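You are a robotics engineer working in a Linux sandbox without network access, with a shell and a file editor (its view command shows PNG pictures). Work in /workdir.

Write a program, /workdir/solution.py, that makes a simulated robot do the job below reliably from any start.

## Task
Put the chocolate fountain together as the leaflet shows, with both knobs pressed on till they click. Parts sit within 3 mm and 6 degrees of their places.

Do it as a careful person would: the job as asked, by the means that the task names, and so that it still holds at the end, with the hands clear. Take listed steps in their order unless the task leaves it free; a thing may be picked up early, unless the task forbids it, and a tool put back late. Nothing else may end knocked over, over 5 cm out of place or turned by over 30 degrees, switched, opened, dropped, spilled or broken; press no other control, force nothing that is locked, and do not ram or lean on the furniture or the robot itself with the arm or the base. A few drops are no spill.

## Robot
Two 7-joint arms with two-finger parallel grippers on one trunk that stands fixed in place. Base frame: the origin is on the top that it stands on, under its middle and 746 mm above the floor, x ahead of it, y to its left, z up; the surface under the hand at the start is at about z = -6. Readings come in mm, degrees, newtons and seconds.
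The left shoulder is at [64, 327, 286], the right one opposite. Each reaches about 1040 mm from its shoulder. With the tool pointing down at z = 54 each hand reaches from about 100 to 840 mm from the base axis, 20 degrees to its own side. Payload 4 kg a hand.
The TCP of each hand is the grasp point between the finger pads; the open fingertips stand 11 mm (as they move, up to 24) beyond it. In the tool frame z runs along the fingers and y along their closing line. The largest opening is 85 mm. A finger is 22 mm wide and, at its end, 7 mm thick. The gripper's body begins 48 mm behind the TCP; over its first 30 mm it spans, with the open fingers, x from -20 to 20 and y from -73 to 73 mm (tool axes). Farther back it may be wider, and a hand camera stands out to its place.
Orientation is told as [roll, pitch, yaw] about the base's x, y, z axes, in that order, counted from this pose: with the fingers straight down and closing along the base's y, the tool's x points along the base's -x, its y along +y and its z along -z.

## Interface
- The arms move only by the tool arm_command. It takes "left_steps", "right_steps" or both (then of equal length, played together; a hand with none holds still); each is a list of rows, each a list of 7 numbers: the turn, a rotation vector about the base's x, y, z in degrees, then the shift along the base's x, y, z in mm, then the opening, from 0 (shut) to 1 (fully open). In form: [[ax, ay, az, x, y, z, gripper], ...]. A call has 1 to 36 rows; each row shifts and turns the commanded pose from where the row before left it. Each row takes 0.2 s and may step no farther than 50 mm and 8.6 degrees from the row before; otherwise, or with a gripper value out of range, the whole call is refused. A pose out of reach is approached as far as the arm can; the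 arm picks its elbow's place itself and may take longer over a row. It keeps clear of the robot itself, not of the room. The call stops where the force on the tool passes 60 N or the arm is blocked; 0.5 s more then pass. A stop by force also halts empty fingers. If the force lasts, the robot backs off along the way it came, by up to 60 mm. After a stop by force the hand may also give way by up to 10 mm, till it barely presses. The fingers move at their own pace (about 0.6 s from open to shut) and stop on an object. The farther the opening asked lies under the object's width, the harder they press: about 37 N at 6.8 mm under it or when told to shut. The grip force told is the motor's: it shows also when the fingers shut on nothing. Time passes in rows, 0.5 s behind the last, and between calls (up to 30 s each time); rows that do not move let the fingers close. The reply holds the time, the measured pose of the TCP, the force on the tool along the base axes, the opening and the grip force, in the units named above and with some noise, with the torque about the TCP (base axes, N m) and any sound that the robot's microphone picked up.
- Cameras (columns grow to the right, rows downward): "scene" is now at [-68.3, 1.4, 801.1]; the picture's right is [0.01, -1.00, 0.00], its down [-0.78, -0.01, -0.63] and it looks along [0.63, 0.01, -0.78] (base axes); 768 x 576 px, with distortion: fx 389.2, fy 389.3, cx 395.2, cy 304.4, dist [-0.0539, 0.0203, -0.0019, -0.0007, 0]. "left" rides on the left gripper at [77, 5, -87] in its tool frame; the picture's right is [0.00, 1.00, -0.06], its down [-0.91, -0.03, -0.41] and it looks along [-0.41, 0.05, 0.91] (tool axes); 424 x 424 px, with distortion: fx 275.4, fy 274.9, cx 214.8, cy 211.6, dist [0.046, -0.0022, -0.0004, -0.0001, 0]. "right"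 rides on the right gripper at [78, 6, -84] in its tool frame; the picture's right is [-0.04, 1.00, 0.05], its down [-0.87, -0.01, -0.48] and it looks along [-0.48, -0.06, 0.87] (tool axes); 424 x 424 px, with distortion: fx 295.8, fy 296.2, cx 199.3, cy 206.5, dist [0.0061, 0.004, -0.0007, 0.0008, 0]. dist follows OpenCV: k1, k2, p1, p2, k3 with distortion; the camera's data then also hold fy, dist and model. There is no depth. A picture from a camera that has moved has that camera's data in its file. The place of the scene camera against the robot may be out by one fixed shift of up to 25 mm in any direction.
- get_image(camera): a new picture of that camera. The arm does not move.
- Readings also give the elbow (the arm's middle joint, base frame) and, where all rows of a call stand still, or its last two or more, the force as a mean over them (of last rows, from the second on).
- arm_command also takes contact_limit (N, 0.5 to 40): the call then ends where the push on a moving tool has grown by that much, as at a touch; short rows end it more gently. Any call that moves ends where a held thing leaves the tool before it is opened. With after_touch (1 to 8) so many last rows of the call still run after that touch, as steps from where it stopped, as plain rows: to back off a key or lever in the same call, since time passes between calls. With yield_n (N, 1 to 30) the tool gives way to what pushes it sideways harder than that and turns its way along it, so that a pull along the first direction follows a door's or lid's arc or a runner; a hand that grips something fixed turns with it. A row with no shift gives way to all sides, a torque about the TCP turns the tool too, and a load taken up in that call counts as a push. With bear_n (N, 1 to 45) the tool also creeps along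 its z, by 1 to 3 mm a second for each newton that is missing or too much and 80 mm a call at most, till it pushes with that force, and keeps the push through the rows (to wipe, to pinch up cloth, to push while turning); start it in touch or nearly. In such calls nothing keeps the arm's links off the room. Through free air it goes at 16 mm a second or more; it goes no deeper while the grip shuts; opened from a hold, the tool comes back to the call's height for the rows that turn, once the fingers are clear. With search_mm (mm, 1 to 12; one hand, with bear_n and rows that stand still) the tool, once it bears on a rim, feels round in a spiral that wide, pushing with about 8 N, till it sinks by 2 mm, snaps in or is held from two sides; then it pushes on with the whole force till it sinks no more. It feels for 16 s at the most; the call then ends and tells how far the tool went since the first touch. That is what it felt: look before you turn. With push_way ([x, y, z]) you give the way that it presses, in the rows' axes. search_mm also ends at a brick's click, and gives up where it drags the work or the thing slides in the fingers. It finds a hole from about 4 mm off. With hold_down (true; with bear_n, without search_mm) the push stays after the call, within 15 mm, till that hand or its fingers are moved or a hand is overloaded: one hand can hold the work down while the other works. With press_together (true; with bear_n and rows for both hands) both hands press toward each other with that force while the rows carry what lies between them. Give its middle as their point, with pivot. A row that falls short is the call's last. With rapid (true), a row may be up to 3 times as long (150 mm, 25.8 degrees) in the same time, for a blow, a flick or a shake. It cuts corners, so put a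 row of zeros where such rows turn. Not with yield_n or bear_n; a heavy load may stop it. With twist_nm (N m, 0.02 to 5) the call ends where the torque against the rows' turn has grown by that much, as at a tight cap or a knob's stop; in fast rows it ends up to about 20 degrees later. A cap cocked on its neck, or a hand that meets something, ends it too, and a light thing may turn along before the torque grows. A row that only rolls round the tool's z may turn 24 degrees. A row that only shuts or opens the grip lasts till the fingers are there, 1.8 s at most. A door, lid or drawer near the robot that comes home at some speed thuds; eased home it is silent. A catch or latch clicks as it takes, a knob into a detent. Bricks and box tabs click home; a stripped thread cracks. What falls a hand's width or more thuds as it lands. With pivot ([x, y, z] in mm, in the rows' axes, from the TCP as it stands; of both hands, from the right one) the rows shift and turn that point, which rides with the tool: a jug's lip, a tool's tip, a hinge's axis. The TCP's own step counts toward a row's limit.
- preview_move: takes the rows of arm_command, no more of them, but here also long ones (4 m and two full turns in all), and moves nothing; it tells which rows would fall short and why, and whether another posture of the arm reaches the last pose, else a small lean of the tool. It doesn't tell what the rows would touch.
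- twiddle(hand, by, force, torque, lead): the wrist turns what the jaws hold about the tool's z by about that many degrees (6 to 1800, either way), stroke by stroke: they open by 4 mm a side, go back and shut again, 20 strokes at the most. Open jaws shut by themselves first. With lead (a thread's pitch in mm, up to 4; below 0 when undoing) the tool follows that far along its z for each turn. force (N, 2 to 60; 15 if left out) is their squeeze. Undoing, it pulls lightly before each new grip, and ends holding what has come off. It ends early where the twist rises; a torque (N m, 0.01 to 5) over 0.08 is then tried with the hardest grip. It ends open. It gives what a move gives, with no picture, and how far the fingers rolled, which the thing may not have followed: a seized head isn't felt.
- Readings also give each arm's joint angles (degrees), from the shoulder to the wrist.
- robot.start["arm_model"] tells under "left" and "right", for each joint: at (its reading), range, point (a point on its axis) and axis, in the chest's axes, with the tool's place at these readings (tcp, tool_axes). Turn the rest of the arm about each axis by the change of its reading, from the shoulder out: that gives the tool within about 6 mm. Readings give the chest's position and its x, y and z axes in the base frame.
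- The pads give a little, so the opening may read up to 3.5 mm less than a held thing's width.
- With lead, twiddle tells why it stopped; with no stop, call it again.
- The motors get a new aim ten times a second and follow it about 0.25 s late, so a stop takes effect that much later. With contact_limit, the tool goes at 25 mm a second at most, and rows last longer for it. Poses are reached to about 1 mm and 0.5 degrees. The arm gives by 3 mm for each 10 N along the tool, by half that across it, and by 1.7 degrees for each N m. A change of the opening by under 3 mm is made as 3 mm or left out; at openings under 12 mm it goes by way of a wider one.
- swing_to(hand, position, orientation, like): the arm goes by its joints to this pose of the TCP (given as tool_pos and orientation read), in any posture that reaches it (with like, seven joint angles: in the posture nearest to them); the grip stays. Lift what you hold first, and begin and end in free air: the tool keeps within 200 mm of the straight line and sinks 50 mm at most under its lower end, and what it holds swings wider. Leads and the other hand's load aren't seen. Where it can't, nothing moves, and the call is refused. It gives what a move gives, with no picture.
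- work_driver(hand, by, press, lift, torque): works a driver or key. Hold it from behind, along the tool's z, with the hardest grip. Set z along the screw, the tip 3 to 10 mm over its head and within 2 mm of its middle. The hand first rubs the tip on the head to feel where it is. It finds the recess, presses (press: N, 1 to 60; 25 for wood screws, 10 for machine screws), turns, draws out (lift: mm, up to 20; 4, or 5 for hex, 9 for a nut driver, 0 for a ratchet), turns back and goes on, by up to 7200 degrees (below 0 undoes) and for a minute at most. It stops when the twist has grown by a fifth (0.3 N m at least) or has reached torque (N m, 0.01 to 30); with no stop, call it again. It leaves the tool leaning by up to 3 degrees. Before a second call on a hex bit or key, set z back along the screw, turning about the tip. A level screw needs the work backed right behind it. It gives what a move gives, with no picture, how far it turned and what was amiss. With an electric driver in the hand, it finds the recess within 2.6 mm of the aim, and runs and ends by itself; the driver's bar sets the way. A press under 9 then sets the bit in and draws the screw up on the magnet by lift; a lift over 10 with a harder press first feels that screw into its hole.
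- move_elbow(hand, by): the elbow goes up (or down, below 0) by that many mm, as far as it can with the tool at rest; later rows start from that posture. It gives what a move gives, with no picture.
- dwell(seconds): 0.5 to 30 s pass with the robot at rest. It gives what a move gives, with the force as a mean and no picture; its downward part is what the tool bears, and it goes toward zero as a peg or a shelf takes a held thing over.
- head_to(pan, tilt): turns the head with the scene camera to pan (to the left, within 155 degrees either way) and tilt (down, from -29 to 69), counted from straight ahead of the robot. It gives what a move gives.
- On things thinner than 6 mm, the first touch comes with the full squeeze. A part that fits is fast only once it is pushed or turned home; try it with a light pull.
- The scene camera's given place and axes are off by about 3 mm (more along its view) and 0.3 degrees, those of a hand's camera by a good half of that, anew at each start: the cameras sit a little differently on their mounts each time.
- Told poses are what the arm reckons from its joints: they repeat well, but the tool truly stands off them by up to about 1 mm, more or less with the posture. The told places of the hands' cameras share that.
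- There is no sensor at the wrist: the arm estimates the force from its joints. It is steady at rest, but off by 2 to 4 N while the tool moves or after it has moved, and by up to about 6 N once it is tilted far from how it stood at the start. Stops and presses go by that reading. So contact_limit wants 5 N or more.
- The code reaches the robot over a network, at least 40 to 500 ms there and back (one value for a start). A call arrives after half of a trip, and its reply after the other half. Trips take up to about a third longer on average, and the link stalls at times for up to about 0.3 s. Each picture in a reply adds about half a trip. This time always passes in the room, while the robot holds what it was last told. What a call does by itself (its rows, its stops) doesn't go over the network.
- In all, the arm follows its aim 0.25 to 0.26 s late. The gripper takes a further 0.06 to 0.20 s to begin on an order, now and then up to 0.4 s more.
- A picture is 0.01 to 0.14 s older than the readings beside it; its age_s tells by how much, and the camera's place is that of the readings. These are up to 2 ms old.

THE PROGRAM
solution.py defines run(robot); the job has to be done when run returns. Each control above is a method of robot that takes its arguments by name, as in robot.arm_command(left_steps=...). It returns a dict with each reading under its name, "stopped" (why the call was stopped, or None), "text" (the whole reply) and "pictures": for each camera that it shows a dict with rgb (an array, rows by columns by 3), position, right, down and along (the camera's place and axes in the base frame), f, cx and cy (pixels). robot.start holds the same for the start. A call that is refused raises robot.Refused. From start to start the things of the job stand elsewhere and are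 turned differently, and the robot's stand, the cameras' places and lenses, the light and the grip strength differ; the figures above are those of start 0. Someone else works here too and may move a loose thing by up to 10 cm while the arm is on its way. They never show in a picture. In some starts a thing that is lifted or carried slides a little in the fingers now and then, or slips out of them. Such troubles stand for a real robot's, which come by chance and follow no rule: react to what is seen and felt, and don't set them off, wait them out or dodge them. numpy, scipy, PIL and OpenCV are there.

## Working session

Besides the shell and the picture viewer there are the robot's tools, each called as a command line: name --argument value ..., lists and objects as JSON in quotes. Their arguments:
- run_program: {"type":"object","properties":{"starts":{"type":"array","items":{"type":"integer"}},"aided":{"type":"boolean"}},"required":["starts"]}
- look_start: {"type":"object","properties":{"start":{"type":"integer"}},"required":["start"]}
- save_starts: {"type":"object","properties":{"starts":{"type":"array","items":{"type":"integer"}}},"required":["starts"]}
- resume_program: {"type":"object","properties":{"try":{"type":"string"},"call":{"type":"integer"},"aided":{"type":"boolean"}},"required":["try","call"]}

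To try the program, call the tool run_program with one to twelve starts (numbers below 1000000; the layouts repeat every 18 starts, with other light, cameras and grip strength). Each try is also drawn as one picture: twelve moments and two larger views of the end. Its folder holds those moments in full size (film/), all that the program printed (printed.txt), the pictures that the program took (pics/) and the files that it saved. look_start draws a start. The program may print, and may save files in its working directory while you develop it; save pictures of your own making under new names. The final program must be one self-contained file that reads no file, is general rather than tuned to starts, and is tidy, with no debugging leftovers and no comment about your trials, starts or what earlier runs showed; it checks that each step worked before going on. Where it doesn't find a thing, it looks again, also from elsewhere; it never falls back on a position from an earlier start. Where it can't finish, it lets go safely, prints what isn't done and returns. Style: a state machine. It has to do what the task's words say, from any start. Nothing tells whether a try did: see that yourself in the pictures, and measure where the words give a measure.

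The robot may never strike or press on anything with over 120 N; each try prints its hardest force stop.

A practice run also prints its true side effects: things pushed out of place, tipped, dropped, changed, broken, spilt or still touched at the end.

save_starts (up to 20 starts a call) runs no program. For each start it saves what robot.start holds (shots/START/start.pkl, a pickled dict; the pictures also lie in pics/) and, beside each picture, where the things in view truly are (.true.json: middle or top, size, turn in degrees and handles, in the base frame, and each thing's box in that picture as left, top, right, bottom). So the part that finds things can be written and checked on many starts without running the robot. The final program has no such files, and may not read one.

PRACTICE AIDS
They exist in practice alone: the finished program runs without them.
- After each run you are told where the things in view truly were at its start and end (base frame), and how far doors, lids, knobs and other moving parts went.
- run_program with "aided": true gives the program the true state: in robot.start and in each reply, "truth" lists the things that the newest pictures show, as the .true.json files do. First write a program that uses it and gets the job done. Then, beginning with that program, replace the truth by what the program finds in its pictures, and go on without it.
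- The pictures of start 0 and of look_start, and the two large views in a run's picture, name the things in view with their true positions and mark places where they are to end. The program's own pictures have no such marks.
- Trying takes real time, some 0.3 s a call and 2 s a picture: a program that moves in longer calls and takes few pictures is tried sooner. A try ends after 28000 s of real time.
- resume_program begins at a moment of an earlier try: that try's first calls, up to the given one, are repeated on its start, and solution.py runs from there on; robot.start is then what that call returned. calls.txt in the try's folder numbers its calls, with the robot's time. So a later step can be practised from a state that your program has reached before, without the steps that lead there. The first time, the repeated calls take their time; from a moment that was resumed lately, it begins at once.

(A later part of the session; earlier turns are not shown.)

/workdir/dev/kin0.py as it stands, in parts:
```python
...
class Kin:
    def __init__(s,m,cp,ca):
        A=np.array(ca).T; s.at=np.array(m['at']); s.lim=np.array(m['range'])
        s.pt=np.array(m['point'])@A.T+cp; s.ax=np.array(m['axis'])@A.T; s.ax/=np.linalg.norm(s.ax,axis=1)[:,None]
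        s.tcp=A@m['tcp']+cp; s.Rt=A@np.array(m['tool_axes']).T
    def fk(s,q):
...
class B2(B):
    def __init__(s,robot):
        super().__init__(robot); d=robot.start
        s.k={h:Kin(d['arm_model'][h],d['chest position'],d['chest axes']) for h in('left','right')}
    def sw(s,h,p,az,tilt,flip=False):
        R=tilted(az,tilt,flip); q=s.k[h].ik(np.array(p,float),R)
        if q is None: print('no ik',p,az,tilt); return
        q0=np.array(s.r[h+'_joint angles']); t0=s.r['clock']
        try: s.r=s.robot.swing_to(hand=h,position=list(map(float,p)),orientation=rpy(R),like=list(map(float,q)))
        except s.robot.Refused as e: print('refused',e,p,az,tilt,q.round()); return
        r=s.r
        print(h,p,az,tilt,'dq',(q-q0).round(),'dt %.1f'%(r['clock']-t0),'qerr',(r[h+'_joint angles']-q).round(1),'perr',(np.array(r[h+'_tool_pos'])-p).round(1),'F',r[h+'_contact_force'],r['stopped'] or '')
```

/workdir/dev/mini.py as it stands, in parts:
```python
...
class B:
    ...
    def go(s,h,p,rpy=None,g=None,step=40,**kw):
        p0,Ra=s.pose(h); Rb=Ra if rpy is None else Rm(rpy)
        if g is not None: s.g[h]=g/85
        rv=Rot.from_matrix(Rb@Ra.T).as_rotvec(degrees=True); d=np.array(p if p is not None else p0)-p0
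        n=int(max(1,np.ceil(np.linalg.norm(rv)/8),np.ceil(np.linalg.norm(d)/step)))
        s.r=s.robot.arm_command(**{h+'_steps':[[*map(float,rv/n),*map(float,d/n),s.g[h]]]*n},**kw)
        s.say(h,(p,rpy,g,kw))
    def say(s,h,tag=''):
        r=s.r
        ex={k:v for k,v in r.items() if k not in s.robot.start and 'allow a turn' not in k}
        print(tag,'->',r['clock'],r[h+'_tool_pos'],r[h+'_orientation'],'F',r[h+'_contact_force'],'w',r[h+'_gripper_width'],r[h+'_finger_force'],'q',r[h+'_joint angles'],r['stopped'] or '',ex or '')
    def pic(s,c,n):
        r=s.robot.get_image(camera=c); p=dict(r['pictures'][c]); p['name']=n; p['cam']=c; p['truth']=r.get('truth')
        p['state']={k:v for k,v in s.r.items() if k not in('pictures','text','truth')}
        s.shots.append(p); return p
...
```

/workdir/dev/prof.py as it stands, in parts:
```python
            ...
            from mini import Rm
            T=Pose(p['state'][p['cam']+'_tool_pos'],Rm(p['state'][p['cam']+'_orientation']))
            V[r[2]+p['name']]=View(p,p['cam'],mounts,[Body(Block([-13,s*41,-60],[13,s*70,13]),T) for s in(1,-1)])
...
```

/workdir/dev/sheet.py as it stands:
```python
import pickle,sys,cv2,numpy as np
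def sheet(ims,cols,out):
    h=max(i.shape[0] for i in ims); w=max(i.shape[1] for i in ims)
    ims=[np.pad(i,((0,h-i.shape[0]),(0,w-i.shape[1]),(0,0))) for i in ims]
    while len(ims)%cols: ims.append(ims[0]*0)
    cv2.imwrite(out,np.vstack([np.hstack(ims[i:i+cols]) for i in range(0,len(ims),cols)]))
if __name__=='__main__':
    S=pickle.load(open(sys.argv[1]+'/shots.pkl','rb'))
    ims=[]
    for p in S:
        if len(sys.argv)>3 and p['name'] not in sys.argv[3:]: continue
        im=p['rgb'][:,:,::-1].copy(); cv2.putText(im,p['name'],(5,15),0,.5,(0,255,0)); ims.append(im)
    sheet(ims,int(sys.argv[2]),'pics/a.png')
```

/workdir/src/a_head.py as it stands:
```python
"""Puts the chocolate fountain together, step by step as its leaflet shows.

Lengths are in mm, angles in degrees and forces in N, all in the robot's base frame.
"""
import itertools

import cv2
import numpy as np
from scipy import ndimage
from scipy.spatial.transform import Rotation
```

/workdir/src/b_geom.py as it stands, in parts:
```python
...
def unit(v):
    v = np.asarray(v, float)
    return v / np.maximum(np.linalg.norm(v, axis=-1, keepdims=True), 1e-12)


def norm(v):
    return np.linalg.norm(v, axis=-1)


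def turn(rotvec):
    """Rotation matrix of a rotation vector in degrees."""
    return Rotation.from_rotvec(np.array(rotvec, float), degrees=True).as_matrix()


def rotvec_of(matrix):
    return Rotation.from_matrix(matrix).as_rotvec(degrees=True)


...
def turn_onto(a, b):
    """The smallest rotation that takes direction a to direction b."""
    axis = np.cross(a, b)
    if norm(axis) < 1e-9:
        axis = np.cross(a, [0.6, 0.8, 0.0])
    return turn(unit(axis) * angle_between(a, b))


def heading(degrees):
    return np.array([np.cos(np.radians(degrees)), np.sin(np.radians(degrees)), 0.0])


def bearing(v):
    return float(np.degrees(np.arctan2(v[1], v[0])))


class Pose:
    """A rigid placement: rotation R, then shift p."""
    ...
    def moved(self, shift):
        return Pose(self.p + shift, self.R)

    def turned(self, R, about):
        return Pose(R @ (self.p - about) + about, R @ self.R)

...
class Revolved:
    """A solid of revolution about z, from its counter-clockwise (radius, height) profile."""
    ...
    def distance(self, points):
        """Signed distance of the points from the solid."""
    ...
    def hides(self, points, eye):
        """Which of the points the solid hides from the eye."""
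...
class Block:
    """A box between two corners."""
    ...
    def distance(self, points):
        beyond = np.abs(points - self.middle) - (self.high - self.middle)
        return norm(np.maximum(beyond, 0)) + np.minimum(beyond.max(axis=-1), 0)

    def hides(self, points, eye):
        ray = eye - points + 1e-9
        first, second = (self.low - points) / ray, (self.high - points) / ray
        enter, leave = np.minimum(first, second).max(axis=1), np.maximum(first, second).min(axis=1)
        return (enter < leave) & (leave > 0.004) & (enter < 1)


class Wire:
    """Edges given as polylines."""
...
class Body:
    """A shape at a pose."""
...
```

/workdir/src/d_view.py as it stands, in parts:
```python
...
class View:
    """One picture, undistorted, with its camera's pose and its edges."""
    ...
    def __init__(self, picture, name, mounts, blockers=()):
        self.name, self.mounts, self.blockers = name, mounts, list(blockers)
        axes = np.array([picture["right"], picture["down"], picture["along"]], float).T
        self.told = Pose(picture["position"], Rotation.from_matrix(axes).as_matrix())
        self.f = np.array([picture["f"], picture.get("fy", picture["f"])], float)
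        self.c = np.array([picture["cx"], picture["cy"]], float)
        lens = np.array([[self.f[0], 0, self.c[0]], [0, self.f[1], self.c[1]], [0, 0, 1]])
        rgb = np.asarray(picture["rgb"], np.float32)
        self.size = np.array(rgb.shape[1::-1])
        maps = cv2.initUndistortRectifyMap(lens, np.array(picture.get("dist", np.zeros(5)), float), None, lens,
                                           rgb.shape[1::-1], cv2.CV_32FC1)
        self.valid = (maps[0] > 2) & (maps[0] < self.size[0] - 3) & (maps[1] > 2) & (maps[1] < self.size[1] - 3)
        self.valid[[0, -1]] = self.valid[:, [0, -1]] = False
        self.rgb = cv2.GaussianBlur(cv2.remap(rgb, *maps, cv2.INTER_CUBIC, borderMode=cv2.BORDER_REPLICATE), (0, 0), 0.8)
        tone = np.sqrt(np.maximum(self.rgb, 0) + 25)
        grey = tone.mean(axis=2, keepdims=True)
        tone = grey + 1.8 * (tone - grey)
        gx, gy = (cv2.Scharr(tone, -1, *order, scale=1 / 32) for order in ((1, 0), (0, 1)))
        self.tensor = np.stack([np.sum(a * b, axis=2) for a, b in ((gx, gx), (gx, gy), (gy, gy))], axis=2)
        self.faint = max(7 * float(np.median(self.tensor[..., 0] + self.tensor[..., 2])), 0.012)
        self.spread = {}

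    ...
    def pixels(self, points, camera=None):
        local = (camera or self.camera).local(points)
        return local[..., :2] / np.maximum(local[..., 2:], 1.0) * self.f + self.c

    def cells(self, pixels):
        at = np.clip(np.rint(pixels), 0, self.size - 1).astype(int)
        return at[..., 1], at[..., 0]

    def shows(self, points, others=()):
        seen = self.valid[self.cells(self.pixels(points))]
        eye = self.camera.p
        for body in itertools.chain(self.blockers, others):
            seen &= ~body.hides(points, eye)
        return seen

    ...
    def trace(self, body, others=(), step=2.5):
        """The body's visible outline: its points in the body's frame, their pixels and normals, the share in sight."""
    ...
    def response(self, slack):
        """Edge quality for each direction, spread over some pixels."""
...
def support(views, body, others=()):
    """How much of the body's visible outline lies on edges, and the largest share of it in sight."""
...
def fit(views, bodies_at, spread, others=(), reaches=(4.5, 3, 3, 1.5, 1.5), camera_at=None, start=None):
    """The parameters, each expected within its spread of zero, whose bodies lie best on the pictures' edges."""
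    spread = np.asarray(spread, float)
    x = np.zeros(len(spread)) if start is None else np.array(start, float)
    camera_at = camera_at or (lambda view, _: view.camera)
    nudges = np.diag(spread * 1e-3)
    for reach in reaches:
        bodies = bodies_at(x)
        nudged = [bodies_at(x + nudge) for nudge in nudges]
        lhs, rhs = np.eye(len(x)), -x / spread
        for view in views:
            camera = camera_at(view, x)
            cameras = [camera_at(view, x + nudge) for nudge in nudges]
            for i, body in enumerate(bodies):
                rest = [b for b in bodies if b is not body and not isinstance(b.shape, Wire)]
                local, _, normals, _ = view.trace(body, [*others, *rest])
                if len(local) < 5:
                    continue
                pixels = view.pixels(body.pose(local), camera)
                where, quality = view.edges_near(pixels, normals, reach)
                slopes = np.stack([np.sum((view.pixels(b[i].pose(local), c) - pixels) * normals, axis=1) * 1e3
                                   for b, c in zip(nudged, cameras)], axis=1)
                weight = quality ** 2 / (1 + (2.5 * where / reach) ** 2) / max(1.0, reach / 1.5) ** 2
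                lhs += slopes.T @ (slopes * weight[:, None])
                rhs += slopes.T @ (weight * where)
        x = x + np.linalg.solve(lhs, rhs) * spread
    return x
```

View /workdir/pics/a.png

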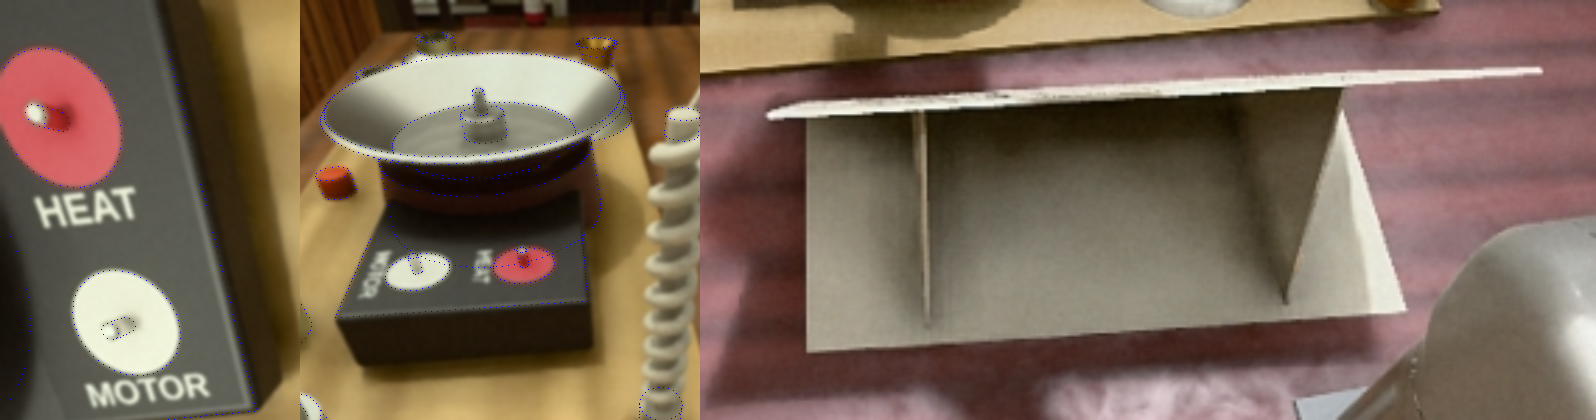

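```bash
cd /workdir && cat > src/c_model.py <<'E'
# ------------------------------------------------------------------- shapes
# Shapes at full size; their common scale is measured at every start. The fountain's frame has its
# origin under the bowl's middle, with y toward the knob panel.

BOWL = [(0, 0), (83.2, 0), (77.6, 51.8), (68, 52), (68, 56.5), (103.1, 85.5), (99.9, 88.2), (66.1, 59.8),
        (15.5, 59.8), (15.5, 75), (4, 75), (4, 91), (0, 91)]
PANEL = ((-65, 50, 0), (65, 180, 40))
DISCS = [(-30, 140, 40.2), (30, 140, 40.2)]
DISC_RADIUS = 17.6
SHAFT = [(0, 0), (2.6, 0), (2.6, 10.3), (0, 10.3)]
BOARD = ((-130, -410, -14), (170, 430, 0))


def circle(centre, radius):
    return [np.add(centre, radius * heading(a)) for a in range(0, 361, 10)]


def tier_profile(radius, knee):
    return [(radius - 2, 0), (radius, 0), knee, (23, 23.4), (23, 38), (15.7, 38), (15.7, 22), (21, 22),
            (knee[0] - 2, knee[1] - 2)]


class Auger(Revolved):
    """Its envelope is what may be touched; hub, shaft and coil are what is seen."""

    ENVELOPE = [(0, 0), (10.3, 0), (10.3, 153), (5.2, 153), (5.2, 158), (0, 158)]
    CORE = [(0, 0), (10.3, 0), (10.3, 18.5), (5.1, 18.5), (5.1, 158), (0, 158)]
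    COIL_SPAN, COIL_RADIUS, PITCH, WIRE = (27, 148), 7.6, 14.6, 2.7

    def __init__(self, scale):
        super().__init__(self.ENVELOPE, scale)
        self.core = Revolved(self.CORE, scale)
        z = np.arange(*self.COIL_SPAN, self.PITCH / 16)
        phi = 2 * np.pi * z / self.PITCH
        self.coil = np.stack([self.COIL_RADIUS * np.cos(phi), self.COIL_RADIUS * np.sin(phi), z], axis=1) * scale
        self.wire = self.WIRE * scale

    def outline(self, eye, spacing):
        points, tangents = self.core.outline(eye, spacing)
        stride = max(1, int(round(spacing / 2.5)))
        coil, way = self.coil[::stride], unit(np.gradient(self.coil, axis=0))[::stride]
        side = self.wire * unit(np.cross(way, eye - coil))
        points, tangents = np.concatenate([points, coil + side, coil - side]), np.concatenate([tangents, way, way])
        offset = self.coil - points[:, None]
        ahead = np.einsum("ijk,ik->ij", offset, unit(eye - points))
        behind_coil = (ahead > self.wire) & (np.sum(offset ** 2, axis=2) - ahead ** 2 < 0.9 * self.wire ** 2)
        seen = ~behind_coil.any(axis=1) & ~self.core.hides(points, eye)
        return points[seen], tangents[seen]


def part_shapes(scale):
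    knob = [(0, 0), (13.1, 0), (13.1, 16), (12.7, 17.1), (11.8, 17.8), (0, 17.9)]
    profiles = {
        "large tier": tier_profile(68, (54.9, 13)),
        "medium tier": tier_profile(54, (44.2, 14)),
        "small tier": tier_profile(40, (34.5, 15)),
        "crown": [(16.3, 0), (20.2, 0), (20.2, 15), (27, 26.5), (23.7, 26.6), (16.3, 15)],
        "tube": [(17, 0), (20.5, 0), (20.5, 36), (15.2, 36), (15.2, 62), (11.7, 62), (11.7, 11), (17, 11)],
        "seal ring": [(16, 0), (23, 0), (23, 6.5), (16, 6.5)],
        "heat knob": knob,
        "motor knob": knob,
    }
    return {"auger": Auger(scale), **{kind: Revolved(profile, scale) for kind, profile in profiles.items()}}


# The leaflet's stand, from the middle of its foot plate, with x the way it faces.
LEAFLET_EDGES = [[(-27, -217, 273), (-27, 217, 273)],
                 [(20, -208, 2), (-99, -208, 2), (-99, 208, 2), (20, 208, 2)]]


def leaflet_bodies(pose, scale):
    sheet = pose @ Pose(np.array([99, 0, 0]) * scale, turn([0, -25, 0]))
    return [Body(Block((-4, -217, 0), (0, 217, 302), scale), sheet),
            Body(Block((-130, -140, 0), (0, 140, 230), scale), sheet),
            Body(Block((-100, -210, 0), (99, 210, 3), scale), pose)]


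def tip_reach(width):
    """How far the fingertips stand beyond the TCP at an opening."""
    return np.sqrt(57.5 ** 2 - (width / 2 - 5.5) ** 2) - 33


def finger_blocks(width, grow=0.0):
    """Pads, finger backs and knuckles in the tool frame."""
    y, z = width / 2, tip_reach(width)
    spans = [((-11, y, z - 38), (11, y + 7, z)), ((-11, y + 5, z - 44), (11, y + 14, z - 6)),
             ((-19, y + 3, z - 60), (19, y + 33, z - 38))]
    return [Block((np.array(low) - grow) * [1, side, 1], (np.array(high) + grow) * [1, side, 1])
            for low, high in spans for side in (1, -1)]


def fill_with_balls(block, radius):
    """Rows of x, y, z and radius for balls that fill a block."""
    radius = min(radius, (block.high - block.low).min() / 2)
    spans = [np.linspace(low + radius, high - radius, int(np.ceil((high - low - 2 * radius) / (1.6 * radius) - 1e-6)) + 1)
             for low, high in zip(block.low, block.high)]
    return [(*centre, radius) for centre in itertools.product(*spans)]


@functools.lru_cache(maxsize=None)
def hand_balls(width):
    """The gripper with its cameras and the wrist as balls in the tool frame."""
    fixed = [Block((-20, -35, -95), (20, 35, -48)), Block((-19, -72, -92), (19, 72, -52)),
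             Block((-56, -20, -122), (-30, 20, -75)), Block((62, -22, -120), (104, 22, -76)),
             Block((36, -14, -128), (70, 14, -100)), Block((34, -47, -163), (90, 47, -135))]
    balls = [ball for block in finger_blocks(width) + fixed for ball in fill_with_balls(block, 13)]
    balls += [(0, 0, z, 42) for z in (-120, -150)] + [(0, 0, z, 47) for z in range(-190, -320, -40)]
    return np.array(balls)


def tool_axes(azimuth, tilt):
    """The tool leaning from straight down toward an azimuth, with its camera on the upper side."""
    return turn(UP * azimuth) @ turn([0, -tilt, 0]) @ np.diag([1.0, -1.0, -1.0])


E
sed -i 's/^import itertools/import functools\nimport itertools/' src/a_head.py
cat > src/f_arm.py <<'E'
# -------------------------------------------------------------------- moving

class Setback(Exception):
    """A step did not work out; the job recovers and tries again."""


TOLD_ZERO = np.diag([-1.0, 1.0, -1.0])
OPEN = 85.0


def about(axis, degrees):
    """A stack of rotations about the y (1) or z (2) axis."""
    c, s = np.cos(np.radians(degrees)), np.sin(np.radians(degrees))
    i, j = (axis + 1) % 3, (axis + 2) % 3
    R = np.zeros(np.shape(degrees) + (3, 3))
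    R[..., axis, axis], R[..., i, i], R[..., j, j], R[..., j, i], R[..., i, j] = 1, c, c, s, -s
    return R


def gaps(balls, bodies):
    """For each set of balls, its least distance from the bodies."""
    flat = balls.reshape(-1, 4)
    least = np.full(len(flat), 60.0)
    for body in bodies:
        least = np.minimum(least, body.distance(flat[:, :3], flat[:, 3] + 40) - flat[:, 3])
    return least.reshape(balls.shape[:-1]).min(axis=-1)


class Link:
    """The connection to the robot, with its latest readings."""

    def __init__(self, robot):
        self.robot, self.readings = robot, dict(robot.start)

    def call(self, control, **arguments):
        try:
            reply = getattr(self.robot, control)(**arguments)
        except self.robot.Refused as refusal:
            raise Setback(f"{control} was refused: {refusal}") from None
        self.readings.update(reply)
        return reply


class Arm:
    """One arm: its kinematics, the room it takes up, and its moves."""

    SWIVELS = np.array([0.0, -25, 25, -50, 50, -75, 75])

    def __init__(self, link, name):
        self.link, self.name = link, name
        self.side = 1 if name == "left" else -1
        self.opening = OPEN
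        self.load = None
        self.read_model(link.readings["arm_model"][name])
        picture = link.readings["pictures"].get(name) or link.call("get_image", camera=name)["pictures"][name]
        self.eye, self.gaze = self.pose.local(picture["position"]), np.array(picture["along"]) @ self.pose.R

    def read_model(self, model):
        """Link lengths and joint senses, from the model turned back to its upright zero posture."""
        frame = Pose(self.link.readings["chest position"], np.array(self.link.readings["chest axes"]).T)
        points, senses = [], []
        for point, axis, angle in zip(model["point"], model["axis"], model["at"]):
            points.append(frame(point))
            senses.append(np.sign(np.sum(frame.R @ axis)))
            frame = frame @ Pose().turned(turn(-angle * unit(axis)), np.array(point))
        self.senses, self.limits = np.array(senses), np.array(model["range"])
        self.shoulder = np.array([*points[0][:2], points[1][2]])
        self.upper, self.fore = points[3][2] - points[1][2], points[5][2] - points[3][2]
        self.offsets = points[2][1] - points[0][1], points[5][1] - points[2][1]
        self.hand = frame(model["tcp"])[2] - points[5][2]
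        self.flange = frame.R @ np.array(model["tool_axes"]).T

    def reading(self, what):
        return np.array(self.link.readings[f"{self.name}_{what}"], float)

    @property
    def pose(self):
        told = Rotation.from_euler("xyz", self.reading("orientation"), degrees=True)
        return Pose(self.reading("tool_pos"), told.as_matrix() @ TOLD_ZERO)

    @property
    def joints(self):
        return self.reading("joint angles")

    @property
    def width(self):
        return float(self.reading("gripper_width"))

    def forward(self, joints):
        """Elbow, wrist, TCP and tool axes for rows of joint angles."""
        q = (joints * self.senses).T
        upper = about(2, q[0]) @ about(1, q[1])
        rolled = upper @ about(2, q[2])
        fore = rolled @ about(1, q[3])
        axes = fore @ about(2, q[4]) @ about(1, q[5]) @ about(2, q[6]) @ self.flange
        elbow = self.shoulder + upper @ [0, self.offsets[0], self.upper]
        wrist = elbow + fore @ [0, self.offsets[1], self.fore]
        return elbow, wrist, wrist + self.hand * axes[..., 2], axes

    def postures(self, pose):
        """Joint angles for a pose, one row for each elbow swivel and wrist flip, and how awkward each is."""
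        target = pose.p - self.hand * pose.axis - self.shoulder
        (a, b), c3, s3 = self.offsets, np.cos(np.radians(self.SWIVELS)), np.sin(np.radians(self.SWIVELS))
        u, v = 2 * self.upper * self.fore, 2 * a * self.fore * s3
        rest = (target @ target - a * a - b * b - 2 * a * b * c3 - self.upper ** 2 - self.fore ** 2) / np.hypot(u, v)
        q4 = np.arctan2(v, u) + np.arccos(np.clip(rest, -1, 1))
        out = self.fore * np.sin(q4)
        wx, wy, wz = out * c3 - b * s3, a + out * s3 + b * c3, self.upper + self.fore * np.cos(q4)
        level = np.sqrt(np.maximum(target[:2] @ target[:2] - wy ** 2, 0))
        q1 = np.arctan2(target[1], target[0]) - np.arctan2(wy, level)
        q2 = np.arctan2(level, target[2]) - np.arctan2(wx, wz)
        q1, q2, q4 = np.degrees([q1, q2, q4])
        fore = about(2, q1) @ about(1, q2) @ about(2, self.SWIVELS) @ about(1, q4)
        W = fore.transpose(0, 2, 1) @ pose.R @ self.flange.T
        q5, q6, q7 = np.degrees([np.arctan2(W[:, 1, 2], W[:, 0, 2]), np.arccos(np.clip(W[:, 2, 2], -1, 1)),
                                 np.arctan2(W[:, 2, 1], -W[:, 2, 0])])
        rows = np.concatenate([np.stack([q1, q2, self.SWIVELS, q4, q5 + flip, q6 * sense, q7 + flip], axis=1)
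                               for flip, sense in ((0, 1), (180, -1))])
        joints = (rows * self.senses + 180) % 360 - 180
        room = np.minimum(joints - self.limits[:, 0], self.limits[:, 1] - joints).min(axis=1)
        cost = (np.abs(joints[:, 2]) / 60 + np.abs(joints[:, 4]) / 200 + np.maximum(25 - room, 0) / 10
                + np.maximum(20 - np.abs(joints[:, 5]), 0) / 10)
        reached = np.tile((np.abs(rest) < 1) & (level > 0), 2) & (room > 7)
        return joints, np.where(reached, cost, np.inf)

    def link_balls(self, joints):
        elbow, wrist, _, _ = self.forward(joints)
        share = np.linspace(0, 1, 7)[:, None]
        centres = np.concatenate([elbow[:, None] + 0.7 * share * (self.shoulder - elbow)[:, None],
                                  elbow[:, None] + share * (wrist - elbow)[:, None]], axis=1)
        return np.concatenate([centres, np.full(centres.shape[:2] + (1,), 54.0)], axis=2)

    def balls(self, joints):
        """Arm, hand and load as balls, for rows of joint angles."""
        _, _, tcp, axes = self.forward(joints)
        local = hand_balls(round(self.width))
        if self.load:
            skin = self.load.pose(self.load.shape.skin(14))
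            local = np.concatenate([local, np.c_[skin, np.zeros(len(skin))]])
        placed = np.repeat(local[None], len(joints), axis=0)
        placed[..., :3] = local[:, :3] @ axes.transpose(0, 2, 1) + tcp[:, None]
        return np.concatenate([placed, self.link_balls(joints)], axis=1)

    def fingers(self, grow):
        return [Body(block, self.pose) for block in finger_blocks(self.width, grow)]

    def bodies(self):
        """The arm as it stands, as something in the way of the other arm or of a camera."""
        elbow, wrist, _, _ = self.forward(self.joints)
        ends = [self.shoulder * [1, 1, 0], self.shoulder, elbow, wrist, self.pose([0, 0, -120])]
        rods = [Body(Revolved([(0, -40), (54, -40), (54, norm(b - a) + 40), (0, norm(b - a) + 40)]),
                     Pose(a, turn_onto(UP, b - a))) for a, b in zip(ends, ends[1:])]
        blocks = [Block((-22, -75, -95), (22, 75, -35)), Block((30, -48, -165), (105, 48, -75))]
        return rods + [Body(block, self.pose) for block in blocks] + self.fingers(2.0)

    def leg_is_free(self, start, end, obstacles, margins):
        """Whether the joints' straight way keeps clear; at its ends it may be as near as the margins say."""
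        share = np.linspace(0, 1, int(np.abs(end - start) @ [0.5, 0.5, 0.3, 0.4, 0.2, 0.25, 0.1]) + 3)
        joints = start + share[:, None] * (end - start)
        tcp = self.forward(joints)[2]
        wanted = np.minimum(28, np.minimum(margins[0] + 0.15 * norm(tcp - tcp[0]), margins[1] + 0.15 * norm(tcp - tcp[-1])))
        return all(np.all(gaps(self.balls(joints[i::3]), obstacles) >= wanted[i::3]) for i in range(3))

    def route(self, goal, obstacles):
        """Postures that lead clear of the obstacles to the goal, by way of raised poses if need be."""
        start = self.joints
        margins = np.minimum(gaps(self.balls(np.array([start, goal])), obstacles) - 3, 28)

        def exits(joints, margin):
            _, _, tcp, axes = self.forward(joints)
            inward = unit((self.shoulder - tcp) * [1, 1, 0])
            found = [(joints, margin)]
            for rise, back in ((50, 0), (110, 0), (110, 70), (190, 0), (190, 110), (280, 60), (330, 170), (0, -80), (90, -80)):
                options, cost = self.postures(Pose(tcp + rise * UP + back * inward, axes))
                change = np.where(np.isfinite(cost), np.abs(options - joints).max(axis=1), np.inf)
                if change.min() < 70 and self.leg_is_free(joints, options[change.argmin()], obstacles, (margin, 28)):
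                    found.append((options[change.argmin()], 28))
            return found

        if self.leg_is_free(start, goal, obstacles, margins):
            return [goal]
        pairs = sorted(itertools.product(exits(start, margins[0]), exits(goal, margins[1])),
                       key=lambda pair: norm(pair[0][0] - start) + norm(pair[1][0] - goal))
        for middles in ([], [(self.high_posture(420), 28)], [(self.high_posture(520), 28)]):
            for first, last in pairs:
                stops = [first, *middles, last]
                if all(self.leg_is_free(a[0], b[0], obstacles, (a[1], b[1])) for a, b in zip(stops, stops[1:])):
                    return [joints for joints, _ in stops] + [goal]
        raise Setback(f"no clear way for the {self.name} arm")

    def high_posture(self, height):
        """The arm at its own side, with the hand over everything on the table."""
        options, cost = self.postures(Pose([400, 440 * self.side, height], tool_axes(15 * self.side, 10)))
        return options[cost.argmin()]

    def travel(self, goal, obstacles):
        here = self.joints
        for stop in self.route(goal, obstacles):
            if np.abs(stop - here).max() > 0.3:
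                self.swing(here, stop)
            here = stop

    def swing(self, start, end):
        """Goes by the joints, in pieces short enough for each to be taken straight."""
        _, _, tcp, axes = self.forward(np.linspace(start, end, 9))
        bulge = norm(tcp - np.linspace(tcp[0], tcp[-1], 9)).max()
        if bulge > 90 or tcp[:, 2].min() < min(tcp[0, 2], tcp[-1, 2]) - 20 or np.abs(end - start).max() > 150:
            self.swing(start, (start + end) / 2)
            self.swing((start + end) / 2, end)
            return
        angles = Rotation.from_matrix(axes[-1] @ TOLD_ZERO).as_euler("xyz", degrees=True)
        reply = self.link.call("swing_to", hand=self.name, position=tcp[-1].tolist(), orientation=angles.tolist(),
                               like=end.tolist())
        self.check_load()
        if reply["stopped"] or norm(self.pose.p - tcp[-1]) > 8:
            raise Setback(f"the {self.name} arm was stopped on its way: {reply['stopped']}")

    def rows(self, rows, **options):
        steps = [[*map(float, row), self.opening / OPEN] for row in rows]
        reply = self.link.call("arm_command", **{f"{self.name}_steps": steps}, **options)
        self.check_load()
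        return reply

    def glide(self, goal, speed=100.0, touch=None):
        """Goes straight to a pose; tells whether it got there without being stopped."""
        here = self.pose
        step = np.r_[rotvec_of(goal.R @ here.R.T), goal.p - here.p]
        count = int(np.clip(np.ceil(max(norm(step[:3]) / 4, norm(step[3:]) / (0.2 * speed))), 1, 36))
        return not self.rows([step / count] * count, **({"contact_limit": touch} if touch else {}))["stopped"]

    def settle(self, goal, within=0.3):
        """Trims away what is left between the tool and a pose next to it."""
        for _ in range(4):
            here = self.pose
            if norm(goal.p - here.p) < within and norm(rotvec_of(goal.R @ here.R.T)) < within:
                return
            self.glide(goal, 20)

    def set_opening(self, width):
        self.opening = float(np.clip(width, 0, OPEN))
        self.rows([np.zeros(6)] * 2)

    def check_load(self):
        if self.load and self.width < self.load.least_width:
            self.load = None
            raise Setback(f"the part has left the {self.name} hand")


E
cat > src/e_find.py <<'E'
def sweep(views, shape, axes, places, others=()):
    """How well the shape, so turned, matches the pictures at each of the places."""
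    total, weight, best = np.zeros((3, len(places)))
    middles = places + axes @ shape.middle
    tiles = np.floor(places[:, 0] / 110) * 1000 + np.floor(places[:, 1] / 110)
    for view in views:
        camera = view.camera
        seen = view.shows(middles, others)
        for tile in np.unique(tiles[seen]):
            index = np.flatnonzero(seen & (tiles == tile))
            pose = Pose(places[index].mean(axis=0), axes)
            local, tangents = shape.outline(pose.local(camera.p), 5.0)
            pick = np.linspace(0, len(local) - 1, min(len(local), 70)).astype(int)
            local, tangents = local[pick], tangents[pick]
            way = view.pixels(pose(local + 0.1 * tangents), camera) - view.pixels(pose(local), camera)
            bins = np.rint(np.arctan2(-way[:, 0], way[:, 1]) / np.pi * View.BINS).astype(int) % View.BINS
            at = np.float32(camera.local(places[index]))[:, None] + np.float32(local @ axes.T @ camera.R)
            rows, columns = view.cells(at[..., :2] / at[..., 2:] * np.float32(view.f) + np.float32(view.c))
            slack = int(np.clip(round(1.8 * view.f[0] / at[..., 2].mean()), 1, 4))
            inside = view.valid[rows, columns].mean(axis=1)
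            marks = view.response(slack)[bins, rows, columns].mean(axis=1) / 255
            total[index] += marks
            weight[index] += inside
            best[index] = np.maximum(best[index], marks)
    return 0.7 * total / (weight + 0.3) + 0.3 * best


def peaks(scores, places, count, apart):
    """Indices of the best places, some way apart."""
    scores, found = scores.copy(), []
    while len(found) < count and scores.max() > 0:
        found.append(int(scores.argmax()))
        scores[norm(places[:, :2] - places[found[-1], :2]) < apart] = 0
    return found


def grid(xs, ys, step, z=0.0):
    x, y = np.meshgrid(np.arange(*xs, step), np.arange(*ys, step))
    return np.stack([x.ravel(), y.ravel(), np.full(x.size, z)], axis=1)


def fountain_bodies(pose, scale):
    """Bowl, knob shafts and coloured discs of the fountain's base."""
    return [Body(Revolved(BOWL, scale), pose),
            *(Body(Revolved(SHAFT, scale), pose @ Pose(np.array(disc) * scale)) for disc in DISCS),
            Body(Wire([circle(disc, DISC_RADIUS) for disc in DISCS], scale), pose)]


def panel_outline(scale):
    (x, _, _), (_, y, z) = PANEL
    return Wire([[(x, 90, z), (x, y, z), (-x, y, z), (-x, 90, z)], *(circle(disc, DISC_RADIUS) for disc in DISCS)], scale)


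def find_fountain(views, places, yaws):
    """Pose and scale of the fountain's base, or None."""
    found = []
    for scale in (0.9, 0.93, 0.96, 0.99, 1.02):
        bowl, panel = Revolved(BOWL, scale), panel_outline(scale)
        for i in peaks(sweep(views, bowl, np.eye(3), places), places, 2, 30):
            place = places[i] + fit(views, lambda x: [Body(bowl, Pose(places[i] + x))], (5, 5, 4), reaches=(4.5, 3, 1.5))
            standing = Body(bowl, Pose(place))
            mark = support(views, standing)[0]
            if mark > 0.2:
                panel_mark, yaw = max((support(views, Body(panel, Pose(place, turn(UP * yaw))), [standing])[0], yaw)
                                      for yaw in yaws)
                found.append((mark + panel_mark, yaw, scale, place))
    if not found:
        return None
    _, yaw, scale, place = max(found, key=lambda entry: entry[0])
    return Pose(place, turn(UP * yaw)), scale


E
cat > dev/lib.py <<'E'
import pickle,sys,glob,json,time,os
os.environ['OPENBLAS_NUM_THREADS']='1'
sys.path.insert(0,'/workdir/dev')
from sheet import sheet
for f in sorted(glob.glob('/workdir/src/*.py')): exec(compile(open(f).read(),f,'exec'))
np.set_printoptions(precision=2,suppress=True,linewidth=170)
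def draw(v,bodies,k=2,others=()):
    im=cv2.resize(v.rgb[:,:,::-1].clip(0,255).astype(np.uint8),None,fx=k,fy=k)
    for b in bodies:
        for u in v.trace(b,[o for o in [*bodies,*others] if o is not b and not isinstance(o.shape,Wire)])[1]: cv2.circle(im,(int((u[0]+.5)*k),int((u[1]+.5)*k)),0 if k<2 else 1,(0,255,0),-1)
    return im
E
cat > /tmp/t.py <<'E'
exec(open('dev/lib.py').read())
for s in list(range(18))+[18,19,20,23,32,35,36,37]:
    d=pickle.load(open(f'shots/{s}/start.pkl','rb')); T={t['name']:t for t in json.load(open(f'shots/{s}/pics/000_scene.true.json'))['things']}
    link=Link(type('R',(),{'start':d})); arms=[Arm(link,h) for h in('left','right')]
    if s==0:
        for a in arms:
            print(a.forward(a.joints)[2]-a.pose.p, rotvec_of(a.forward(a.joints)[3]@a.pose.R.T)); q,c=a.postures(a.pose); print(np.abs(a.forward(q)[2]-a.pose.p).max(),c,len(hand_balls(40)))
    m={'scene':Pose()}; v=View(d['pictures']['scene'],'scene',m,arms[0].bodies()+arms[1].bodies())
    b=T['fountain work board']; sc=b['size'][0]/840; R=turn(UP*(b['yaw']-90)); P=Pose(np.array([*b['centre'][:2],b['foot_top_z'][0]+14*sc])-R@[20*sc,10*sc,0],R)
    t=time.time(); r=find_fountain([v],grid((300,850),(-350,350),5,8),range(-90,90,3))
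    if not r: print(s,'none'); continue
    sh=r[0].p-P.p
    (x0,y0,_),(x1,y1,_)=BOARD; W=Wire([[(x0,y0,0),(x1,y0,0),(x1,y1,0),(x0,y1,0),(x0,y0,0)]],sc)
    x=fit([v],lambda x:fountain_bodies(P,sc)+[Body(W,P)],[15]*3+[.3]*3,camera_at=lambda v,x:v.told@Pose(x[:3],turn(x[3:])),start=np.r_[-sh@v.told.R,0,0,0],reaches=(6,4.5,3,3,1.5,1.5))
    m['scene']=Pose(x[:3],turn(x[3:]))
    l=T['chocolate fountain leaflet']; k=l['size'][0]/434; L=Pose([*l['centre'][:2],l['foot_top_z'][0]],turn(UP*(l['yaw']-90)))
    y=fit([v],lambda y:[Body(Wire([[(-27+y[0],-217,273),(-27+y[0],217,273)],[(20,-208-y[1],2),(-99+y[2],-208-y[1],2),(-99+y[2],208+y[1],2),(20,208+y[1],2)]],k),Pose(L([0,0,0]),L.R))],[10]*3,reaches=())
    o=[]
    for line,dr in(([(-27,-217,273),(-27,217,273)],[1,0,0]),([(-99,-200,2),(-99,200,2)],[1,0,0]),([(20,-208,2),(-99,-208,2)],[0,-1,0]),([(20,208,2),(-99,208,2)],[0,1,0])):
        o.append(fit([v],lambda y:[Body(Wire([line],k),L@Pose(y[0]*np.array(dr)))],[10],reaches=(9,6,3,1.5))[0])
    print(s,'%.1fs'%(time.time()-t),sh,round(bearing(r[0].R[:,0])-b['yaw']+90),r[1],round(sc,3),x,np.array(o))
E
python3 /tmp/t.py
```

```text
[0.39 0.27 0.12] [0.02 0.01 0.08]
0.0007420056130627017 [ inf  inf  inf 2.64  inf 1.82 2.27  inf  inf  inf  inf  inf 2.68 3.33] 210
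[-0.05 -0.19  0.44] [ 0.01 -0.02  0.02]
2.995351890788811e-05 [0.   0.46 0.46 1.16 0.94 2.9  1.43  inf  inf  inf 2.82 2.57 1.99 1.97] 210
0 1.2s [-8.23 -5.63  3.24] 0 0.99 0.975 [-1.64 -5.32 19.04 -0.13 -0.25 -0.5 ] [-5.36 -1.17 13.08  7.92]
1 1.1s [-15.89   4.63  12.26] 0 0.96 0.971 [ 1.84 -6.51 12.71 -0.01 -0.02  0.04] [-14.71  -1.85   9.5    9.91]
2 1.3s [ 9.41  2.5  10.92] 0 0.99 0.994 [-2.89 11.36  0.17 -0.16  0.38  0.3 ] [ 7.29 -1.19  7.22 12.4 ]
3 1.3s [ 4.4  -5.84  0.87] -1 0.96 0.955 [-8.56 -0.77  2.37 -0.3   0.17  0.35] [-9.58 -1.06  9.63 10.58]
4 1.1s [ -91.43 -198.71   -0.84] 1 0.9 0.995 [-158.69  -56.99   51.33    0.37   -1.31   -0.04] [ 0.34 -1.32 -0.03  0.18]
5 1.1s [10.54  0.92  3.76] 0 0.93 0.927 [ 4.01  7.63 -4.86 -0.16 -0.14 -0.23] [-6.51 -0.25 11.23  9.75]
6 1.1s [2.81 0.8  3.87] -1 0.93 0.931 [-0.36  0.57 13.62 -0.45  0.01 -0.07] [-0.44 -1.26  9.   11.44]
7 1.1s [10.36  7.6   7.59] -1 0.96 0.979 [ 6.38 10.98 -2.98 -0.12  0.04  0.18] [11.12  0.14  8.67 11.28]
8 1.0s [-24.32  -6.23  -4.57] -6 0.96 0.963 [-14.85 -12.68  30.87   0.    -0.16   0.28] [ 0.35 -6.09  6.   13.39]
9 1.4s [-28.61  24.94  -3.9 ] -74 1.02 0.986 [ 14.98 -23.02  24.88   0.16   0.13  -0.01] [ 3.25  7.87 12.09  6.53]
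10 1.2s [-2.23 -8.06  7.54] 0 0.96 0.96 [-7.57 -0.1  10.97 -0.26 -0.05  0.25] [ 6.15  0.1  10.02  8.7 ]
11 1.2s [16.98 -1.45  0.94] 1 0.96 0.949 [ 0.17  9.69 -2.96 -0.27 -0.12 -0.2 ] [ 4.36 -0.47 12.64  8.38]
12 1.2s [19.1  20.59 -2.27] -1 0.93 0.944 [15.41  5.92 12.9  -0.28 -0.11 -0.22] [ 4.2  -1.42 12.1   7.77]
13 1.3s [-39.66 133.13   2.48] -87 0.93 0.933 [ 81.93 -37.08  31.37   0.29   0.62   0.02] [ 2.75  3.72 -0.1   0.04]
14 1.1s [ 1.32 -0.76 13.89] -1 0.93 0.96 [ 1.2  11.52  0.29  0.14 -0.18 -0.11] [ 3.2  -1.78 10.27 10.53]
15 1.1s [-15.63   0.05   5.8 ] 1 0.99 0.994 [ 2.84 -4.83 13.9   0.2  -0.29  0.02] [-2.84 -0.52  8.85  9.76]
16 1.3s [11.19 -8.73 -0.61] 0 0.93 0.932 [-6.93  5.78 -3.37 -0.23 -0.02  0.16] [-1.91 -0.08 10.68  9.34]
17 1.1s [ 5.75 -9.04  7.42] -2 0.93 0.939 [-5.53  5.9   1.89 -0.29 -0.23 -0.21] [-17.63  -0.25  11.67   8.  ]
18 1.3s [-4.19  5.27  8.33] 0 0.96 0.975 [11.07  1.36  2.1  -0.16 -0.45 -0.24] [-4.37 -1.   13.22  7.36]
19 1.2s [ 5.58  5.55 12.16] 0 0.96 0.971 [ 4.24 10.32  0.64 -0.05  0.12  0.25] [15.71 -1.71 10.06  9.82]
20 1.3s [ 3.38 13.28  7.89] 0 0.99 0.994 [ 8.26  2.62  5.03 -0.34  0.35  0.62] [-9.23 -0.89  7.12 12.55]
23 1.3s [7.46 0.51 7.27] 0 0.93 0.927 [ 1.86 10.41  3.89  0.01 -0.08 -0.24] [-8.54 -0.31 11.29  9.7 ]
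32 1.1s [  1.38 -11.11   6.98] -1 0.96 0.96 [-6.89  1.21  5.55 -0.28 -0.25 -0.3 ] [ 6.26 -1.71 10.54  9.65]
35 1.2s [-13.72   8.69   9.86] 1 0.93 0.939 [ 7.28 -2.82  8.42  0.16 -0.06 -0.37] [10.66 -0.05 10.66  7.57]
36 1.3s [2.99 0.88 0.59] 0 0.99 0.975 [ 0.88  2.06  7.5  -0.03 -0.   -0.47] [-10.97  -0.78  12.92   7.04]
37 1.2s [-9.39  5.08  9.74] 0 0.96 0.971 [-0.31 -3.18  2.55 -0.06  0.22  0.02] [-16.4   -1.97   9.7    9.54]
```

```bash
cd /workdir && cat > /tmp/t.py <<'E'
exec(open('dev/lib.py').read())
d=pickle.load(open(f'shots/10/start.pkl','rb')); p=d['pictures']['scene']
v=View(p,'scene',{'scene':Pose([-7.57,-.1,11],turn([-.26,-.05,.25]))})
u=cv2.undistortPoints(np.array([[[344.3,372.3]],[[621,355.7]]]),np.array([[p['f'],0,p['cx']],[0,p['fy'],p['cy']],[0,0,1]]),p['dist'])[:,0]
r=np.c_[u,[1,1]]@v.camera.R.T; X=v.camera.p+r*((256-v.camera.p[2])/r[:,2:])
print(Pose([271,-182,-4],turn(UP*-5)).local(X)*434/413)
E
python3 /tmp/t.py
```

```text
[[ -58.68  215.6   273.22]
 [ -58.25 -218.43  273.22]]
```

```bash
cd /workdir && python3 - <<'E'
import re
s=open('src/c_model.py').read()
a=s.index("LEAFLET_EDGES ="); b=s.index("def tip_reach")
s=s[:a]+'''LEAFLET_EDGES = [[(-58.5, -217, 273), (-58.5, 217, 273)],
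                 [(30, -218, 2), (-100, -218, 2), (-100, 218, 2), (30, 218, 2)]]


def leaflet_bodies(pose, scale):
    sheet = pose @ Pose(np.array([99, 0, 0]) * scale, turn([0, -30, 0]))
    return [Body(Block((-4, -222, 0), (3, 222, 319), scale), sheet),
            Body(Block((-110, -150, 0), (0, 150, 270), scale), sheet),
            Body(Block((-100, -218, 0), (99, 218, 3), scale), pose)]


'''+s[b:]
open('src/c_model.py','w').write(s)
E
cat >> src/e_find.py <<'E'
def find_leaflet(view, fountain, table_z):
    """The bodies of the leaflet's stand, which is beside the board on the robot's side; None if it does not show."""
    places = fountain(grid((-400, -170), (-220, 240), 5)) * [1, 1, 0] + UP * table_z
    found = []
    for yaw, scale in itertools.product(range(-24, 25, 2), (0.9, 0.93, 0.96, 0.99, 1.02)):
        axes = turn(UP * yaw) @ fountain.R
        scores = sweep([view], Wire(LEAFLET_EDGES, scale), axes, places)
        found.append((scores.max(), scale, Pose(places[scores.argmax()], axes)))
    fitted = []
    for _, scale, pose in sorted(found, key=lambda entry: -entry[0])[:6]:
        def stand(x):
            return [Body(Wire(LEAFLET_EDGES, scale + x[3]), Pose(pose.p + [x[0], x[1], 0], turn(UP * x[2]) @ pose.R))]
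        x = fit([view], stand, (6, 6, 2, 0.02))
        fitted.append((support([view], stand(x)[0])[0], stand(x)[0].pose, scale + x[3]))
    mark, pose, scale = max(fitted, key=lambda entry: entry[0])
    return leaflet_bodies(pose, scale) if mark > 0.45 else None


E
cat > dev/collect.py <<'E'
import pickle
def run(robot):
    link=Link(robot); arms=[Arm(link,h) for h in('left','right')]; mounts={k:Pose() for k in('left','right','scene')}; shots=[]
    def shoot(c,tag):
        r=link.call('get_image',camera=c); p=dict(r['pictures'][c]); p.update(name=tag,cam=c,truth=r.get('truth'),state={k:v for k,v in link.readings.items() if k not in('pictures','text','truth')}); shots.append(p)
        return View(p,c,mounts,[b for a in arms for b in (a.fingers(2) if a.name==c else a.bodies())])
    mast=[Body(Block((-160,-70,0),(40,70,880)),Pose())]
    for a in arms:
        if a.pose.p[2]<370: a.glide(a.pose.moved(UP*(370-a.pose.p[2])))
    for a,o in(arms,arms[::-1]):
        a.travel(a.high_posture(390),mast+o.bodies()+[Body(Block((200,-900,-50),(1200,900,290)),Pose())])
    link.call('head_to',pan=0,tilt=52)
    v=shoot('scene','scene')
    base,sc=find_fountain([v],grid((300,850),(-350,350),5,8),range(-90,90,3))
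    leaf=find_leaflet(v,base,base.p[2]-14)
    obs=mast+leaf+[Body(Block((-200,-480,-50),(250,480,100)),base),Body(Block((-150,150,-50),(0,330,175)),base)]
    def look(a,o,target,dists,zen,azs,tag):
        C=[]
        for (i,d),(j,z),(k,az) in itertools.product(enumerate(dists),enumerate(zen),enumerate(azs)):
            R=base.R@tool_axes(az,z-22); P=Pose(target-d*(R@a.gaze)-R@a.eye,R); q,c=a.postures(P)
            C+=[(cc+i*.7+j*.7+k*.4,qq) for qq,cc in zip(q,c) if cc<9]
        for c,q in sorted(C,key=lambda e:e[0]):
            if gaps(a.balls(q[None]),obs+o.bodies())[0]>15:
                a.travel(q,obs+o.bodies()); print(tag,round(c,1),q.round()); return shoot(a.name,a.name[0]+tag)
        print(tag,'no view')
    for a,o in(arms,arms[::-1]):
        s=a.side
        look(a,o,base([20,320*s,0]),(400,360),(10,20),(0,-30*s,30*s),'A')
        look(a,o,base([20,270*s,0]),(380,340),(35,25),(-80*s,-60*s),'C')
        look(a,o,base([110,90*s,0]),(380,330,290),(5,15),(-90*s,-60*s),'B')
        look(a,o,base([0,30,60]),(270,300),(25,15),(-150*s,-130*s,-110*s),'K1')
        look(a,o,base([0,30,60]),(250,280),(45,35),(-60*s,-40*s),'K2')
        look(a,o,base([0,30,60]),(250,280,320),(20,10),(40*s,20*s,0),'K3')
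        if s==1: look(a,o,leaf[0].middle,(370,330),(50,40,30),(-160,-140,160,-120),'leaf')
        a.travel(a.high_posture(390),obs+o.bodies())
    pickle.dump(shots,open('shots.pkl','wb'))
E
cat src/*.py dev/collect.py > solution.py
```

```text
(no output)
```

run_program --starts '[0,14]' --aided true

```text
start 0: the program ran to its end; ended at 100 s after 36 calls; force stops 0; side effects: none; picture: runs/007_start0/film.png
truly, at the start (base frame, mm): seal ring middle [382.0, 368.0, 11.0]; auger middle [397.0, 221.0, 84.0], turned -156.0 degrees; tower tube middle [710.0, 238.0, 13.0], turned 91.0 degrees; large fountain tier middle [469.0, -183.0, 26.0], turned -5.0 degrees; tower tube middle [621.0, 152.0, 38.0], turned -125.0 degrees; medium fountain tier middle [644.0, -343.0, 26.0], turned 8.0 degrees; tower tube middle [562.0, 247.0, 38.0], turned 163.0 degrees; small fountain tier middle [668.0, -207.0, 26.0], turned -100.0 degrees; fountain crown middle [445.0, -362.0, 20.0], turned -30.0 degrees; motor knob middle [474.0, 351.0, 16.0], turned -122.0 degrees; chocolate fountain leaflet middle [238.0, 35.0, 131.0], turned 95.0 degrees; chocolate fountain base middle [509.0, 41.0, 52.0], turned 96.0 degrees; fountain work board middle [531.0, 16.0, 8.0], turned 96.0 degrees
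truly, at the end (base frame, mm): seal ring middle [382.0, 368.0, 11.0]; auger middle [397.0, 221.0, 84.0], turned -156.0 degrees; tower tube middle [710.0, 238.0, 13.0], turned 91.0 degrees; large fountain tier middle [469.0, -183.0, 26.0], turned -5.0 degrees; tower tube middle [621.0, 152.0, 38.0], turned -125.0 degrees; medium fountain tier middle [644.0, -343.0, 26.0], turned 8.0 degrees; tower tube middle [562.0, 247.0, 38.0], turned 163.0 degrees; small fountain tier middle [668.0, -207.0, 26.0], turned -100.0 degrees; fountain crown middle [445.0, -362.0, 20.0], turned -30.0 degrees; motor knob middle [474.0, 351.0, 16.0], turned -122.0 degrees
A 0.7 [-3. 32.  0. 66. -0. 84. -3.]
C 0.1 [  1.  20.   0.  88. -13.  69.  78.]
B 2.1 [31. 59.  0. 26.  6. 99. 54.]
K1 0.0 [ 36.  36.   0.  70.  -3.  75. 109.]
K2 0.1 [ 25.  20.   0. 105. -19.  36.  43.]
K3 0.0 [ 29.  34.   0.  78.  -2.  69. -75.]
leaf 0.6 [ 27.   9.   0.  86. -27.  93. 108.]
A 1.2 [ 1. 50.  0. 36.  0. 97.  5.]
C 0.1 [  4.  29.   0.  75. -13.  75.  85.]
B 2.1 [33. 59.  0. 35.  6. 89. 62.]
K1 0.0 [ 42.  38.   0.  66.  -3.  77. 115.]
K2 0.1 [ 30.  27.   0.  95. -20.  42.  49.]
K3 0.0 [ 33.  41.   0.  65.  -2.  75. -67.]

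start 14: the program ran to its end; ended at 96 s after 33 calls; force stops 0; side effects: none; picture: runs/007_start14/film.png
truly, at the start (base frame, mm): seal ring middle [780.0, 9.0, 7.0]; auger middle [566.0, 162.0, 81.0], turned 139.0 degrees; tower tube middle [679.0, -105.0, 34.0], turned 178.0 degrees; large fountain tier middle [343.0, -154.0, 23.0], turned -35.0 degrees; tower tube middle [702.0, 306.0, 34.0], turned 36.0 degrees; medium fountain tier middle [347.0, -414.0, 23.0], turned -160.0 degrees; tower tube middle [730.0, 236.0, 34.0], turned -14.0 degrees; small fountain tier middle [577.0, -275.0, 19.0], turned -106.0 degrees; fountain crown middle [428.0, -295.0, 18.0], turned 62.0 degrees; heat knob middle [822.0, 140.0, 13.0], turned 124.0 degrees; motor knob middle [545.0, 171.0, 13.0], turned 19.0 degrees; chocolate fountain leaflet middle [341.0, 165.0, 128.0], turned 58.0 degrees; chocolate fountain base middle [532.0, -37.0, 49.0], turned 52.0 degrees; fountain work board middle [531.0, -69.0, 6.0], turned 52.0 degrees
truly, at the end (base frame, mm): seal ring middle [780.0, 9.0, 7.0]; auger middle [566.0, 162.0, 81.0], turned 139.0 degrees; tower tube middle [679.0, -105.0, 34.0], turned 178.0 degrees; large fountain tier middle [343.0, -154.0, 23.0], turned -35.0 degrees; tower tube middle [702.0, 306.0, 34.0], turned 36.0 degrees; medium fountain tier middle [347.0, -414.0, 23.0], turned -160.0 degrees; tower tube middle [730.0, 236.0, 34.0], turned -14.0 degrees; small fountain tier middle [577.0, -275.0, 19.0], turned -106.0 degrees; fountain crown middle [428.0, -295.0, 18.0], turned 62.0 degrees; heat knob middle [822.0, 140.0, 13.0], turned 124.0 degrees; motor knob middle [545.0, 171.0, 13.0], turned 19.0 degrees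; chocolate fountain leaflet middle [341.0, 165.0, 128.0], turned 58.0 degrees
A no view
C 0.8 [ 17.  54.   0.  29. -13.  95.  81.]
B 2.8 [50. 71.  0. 14. 17. 97. 81.]
K1 0.1 [ 38.  39.   0.  67.  -2.  77. 151.]
K2 0.1 [ 27.  37.   0.  77. -25.  61.  83.]
K3 0.0 [ 35.  58.   0.  33.  -1.  91. -36.]
leaf 2.0 [ 29.  -0.   0.  93.  -4.  94. 150.]
A 0.0 [-13.  21.   0.  88.  -5.  82. -25.]
C 0.0 [  3.  -7.   0. 120. -10.  58.  43.]
B 0.8 [23. 43.  0. 50.  3. 93. 28.]
K1 0.0 [31. 34.  0. 72. -3. 73. 81.]
K2 0.1 [ 37.  20.   0. 106.  12.  32. -25.]
K3 0.0 [  27.   38.    0.   69.   -2.   72. -106.]
```

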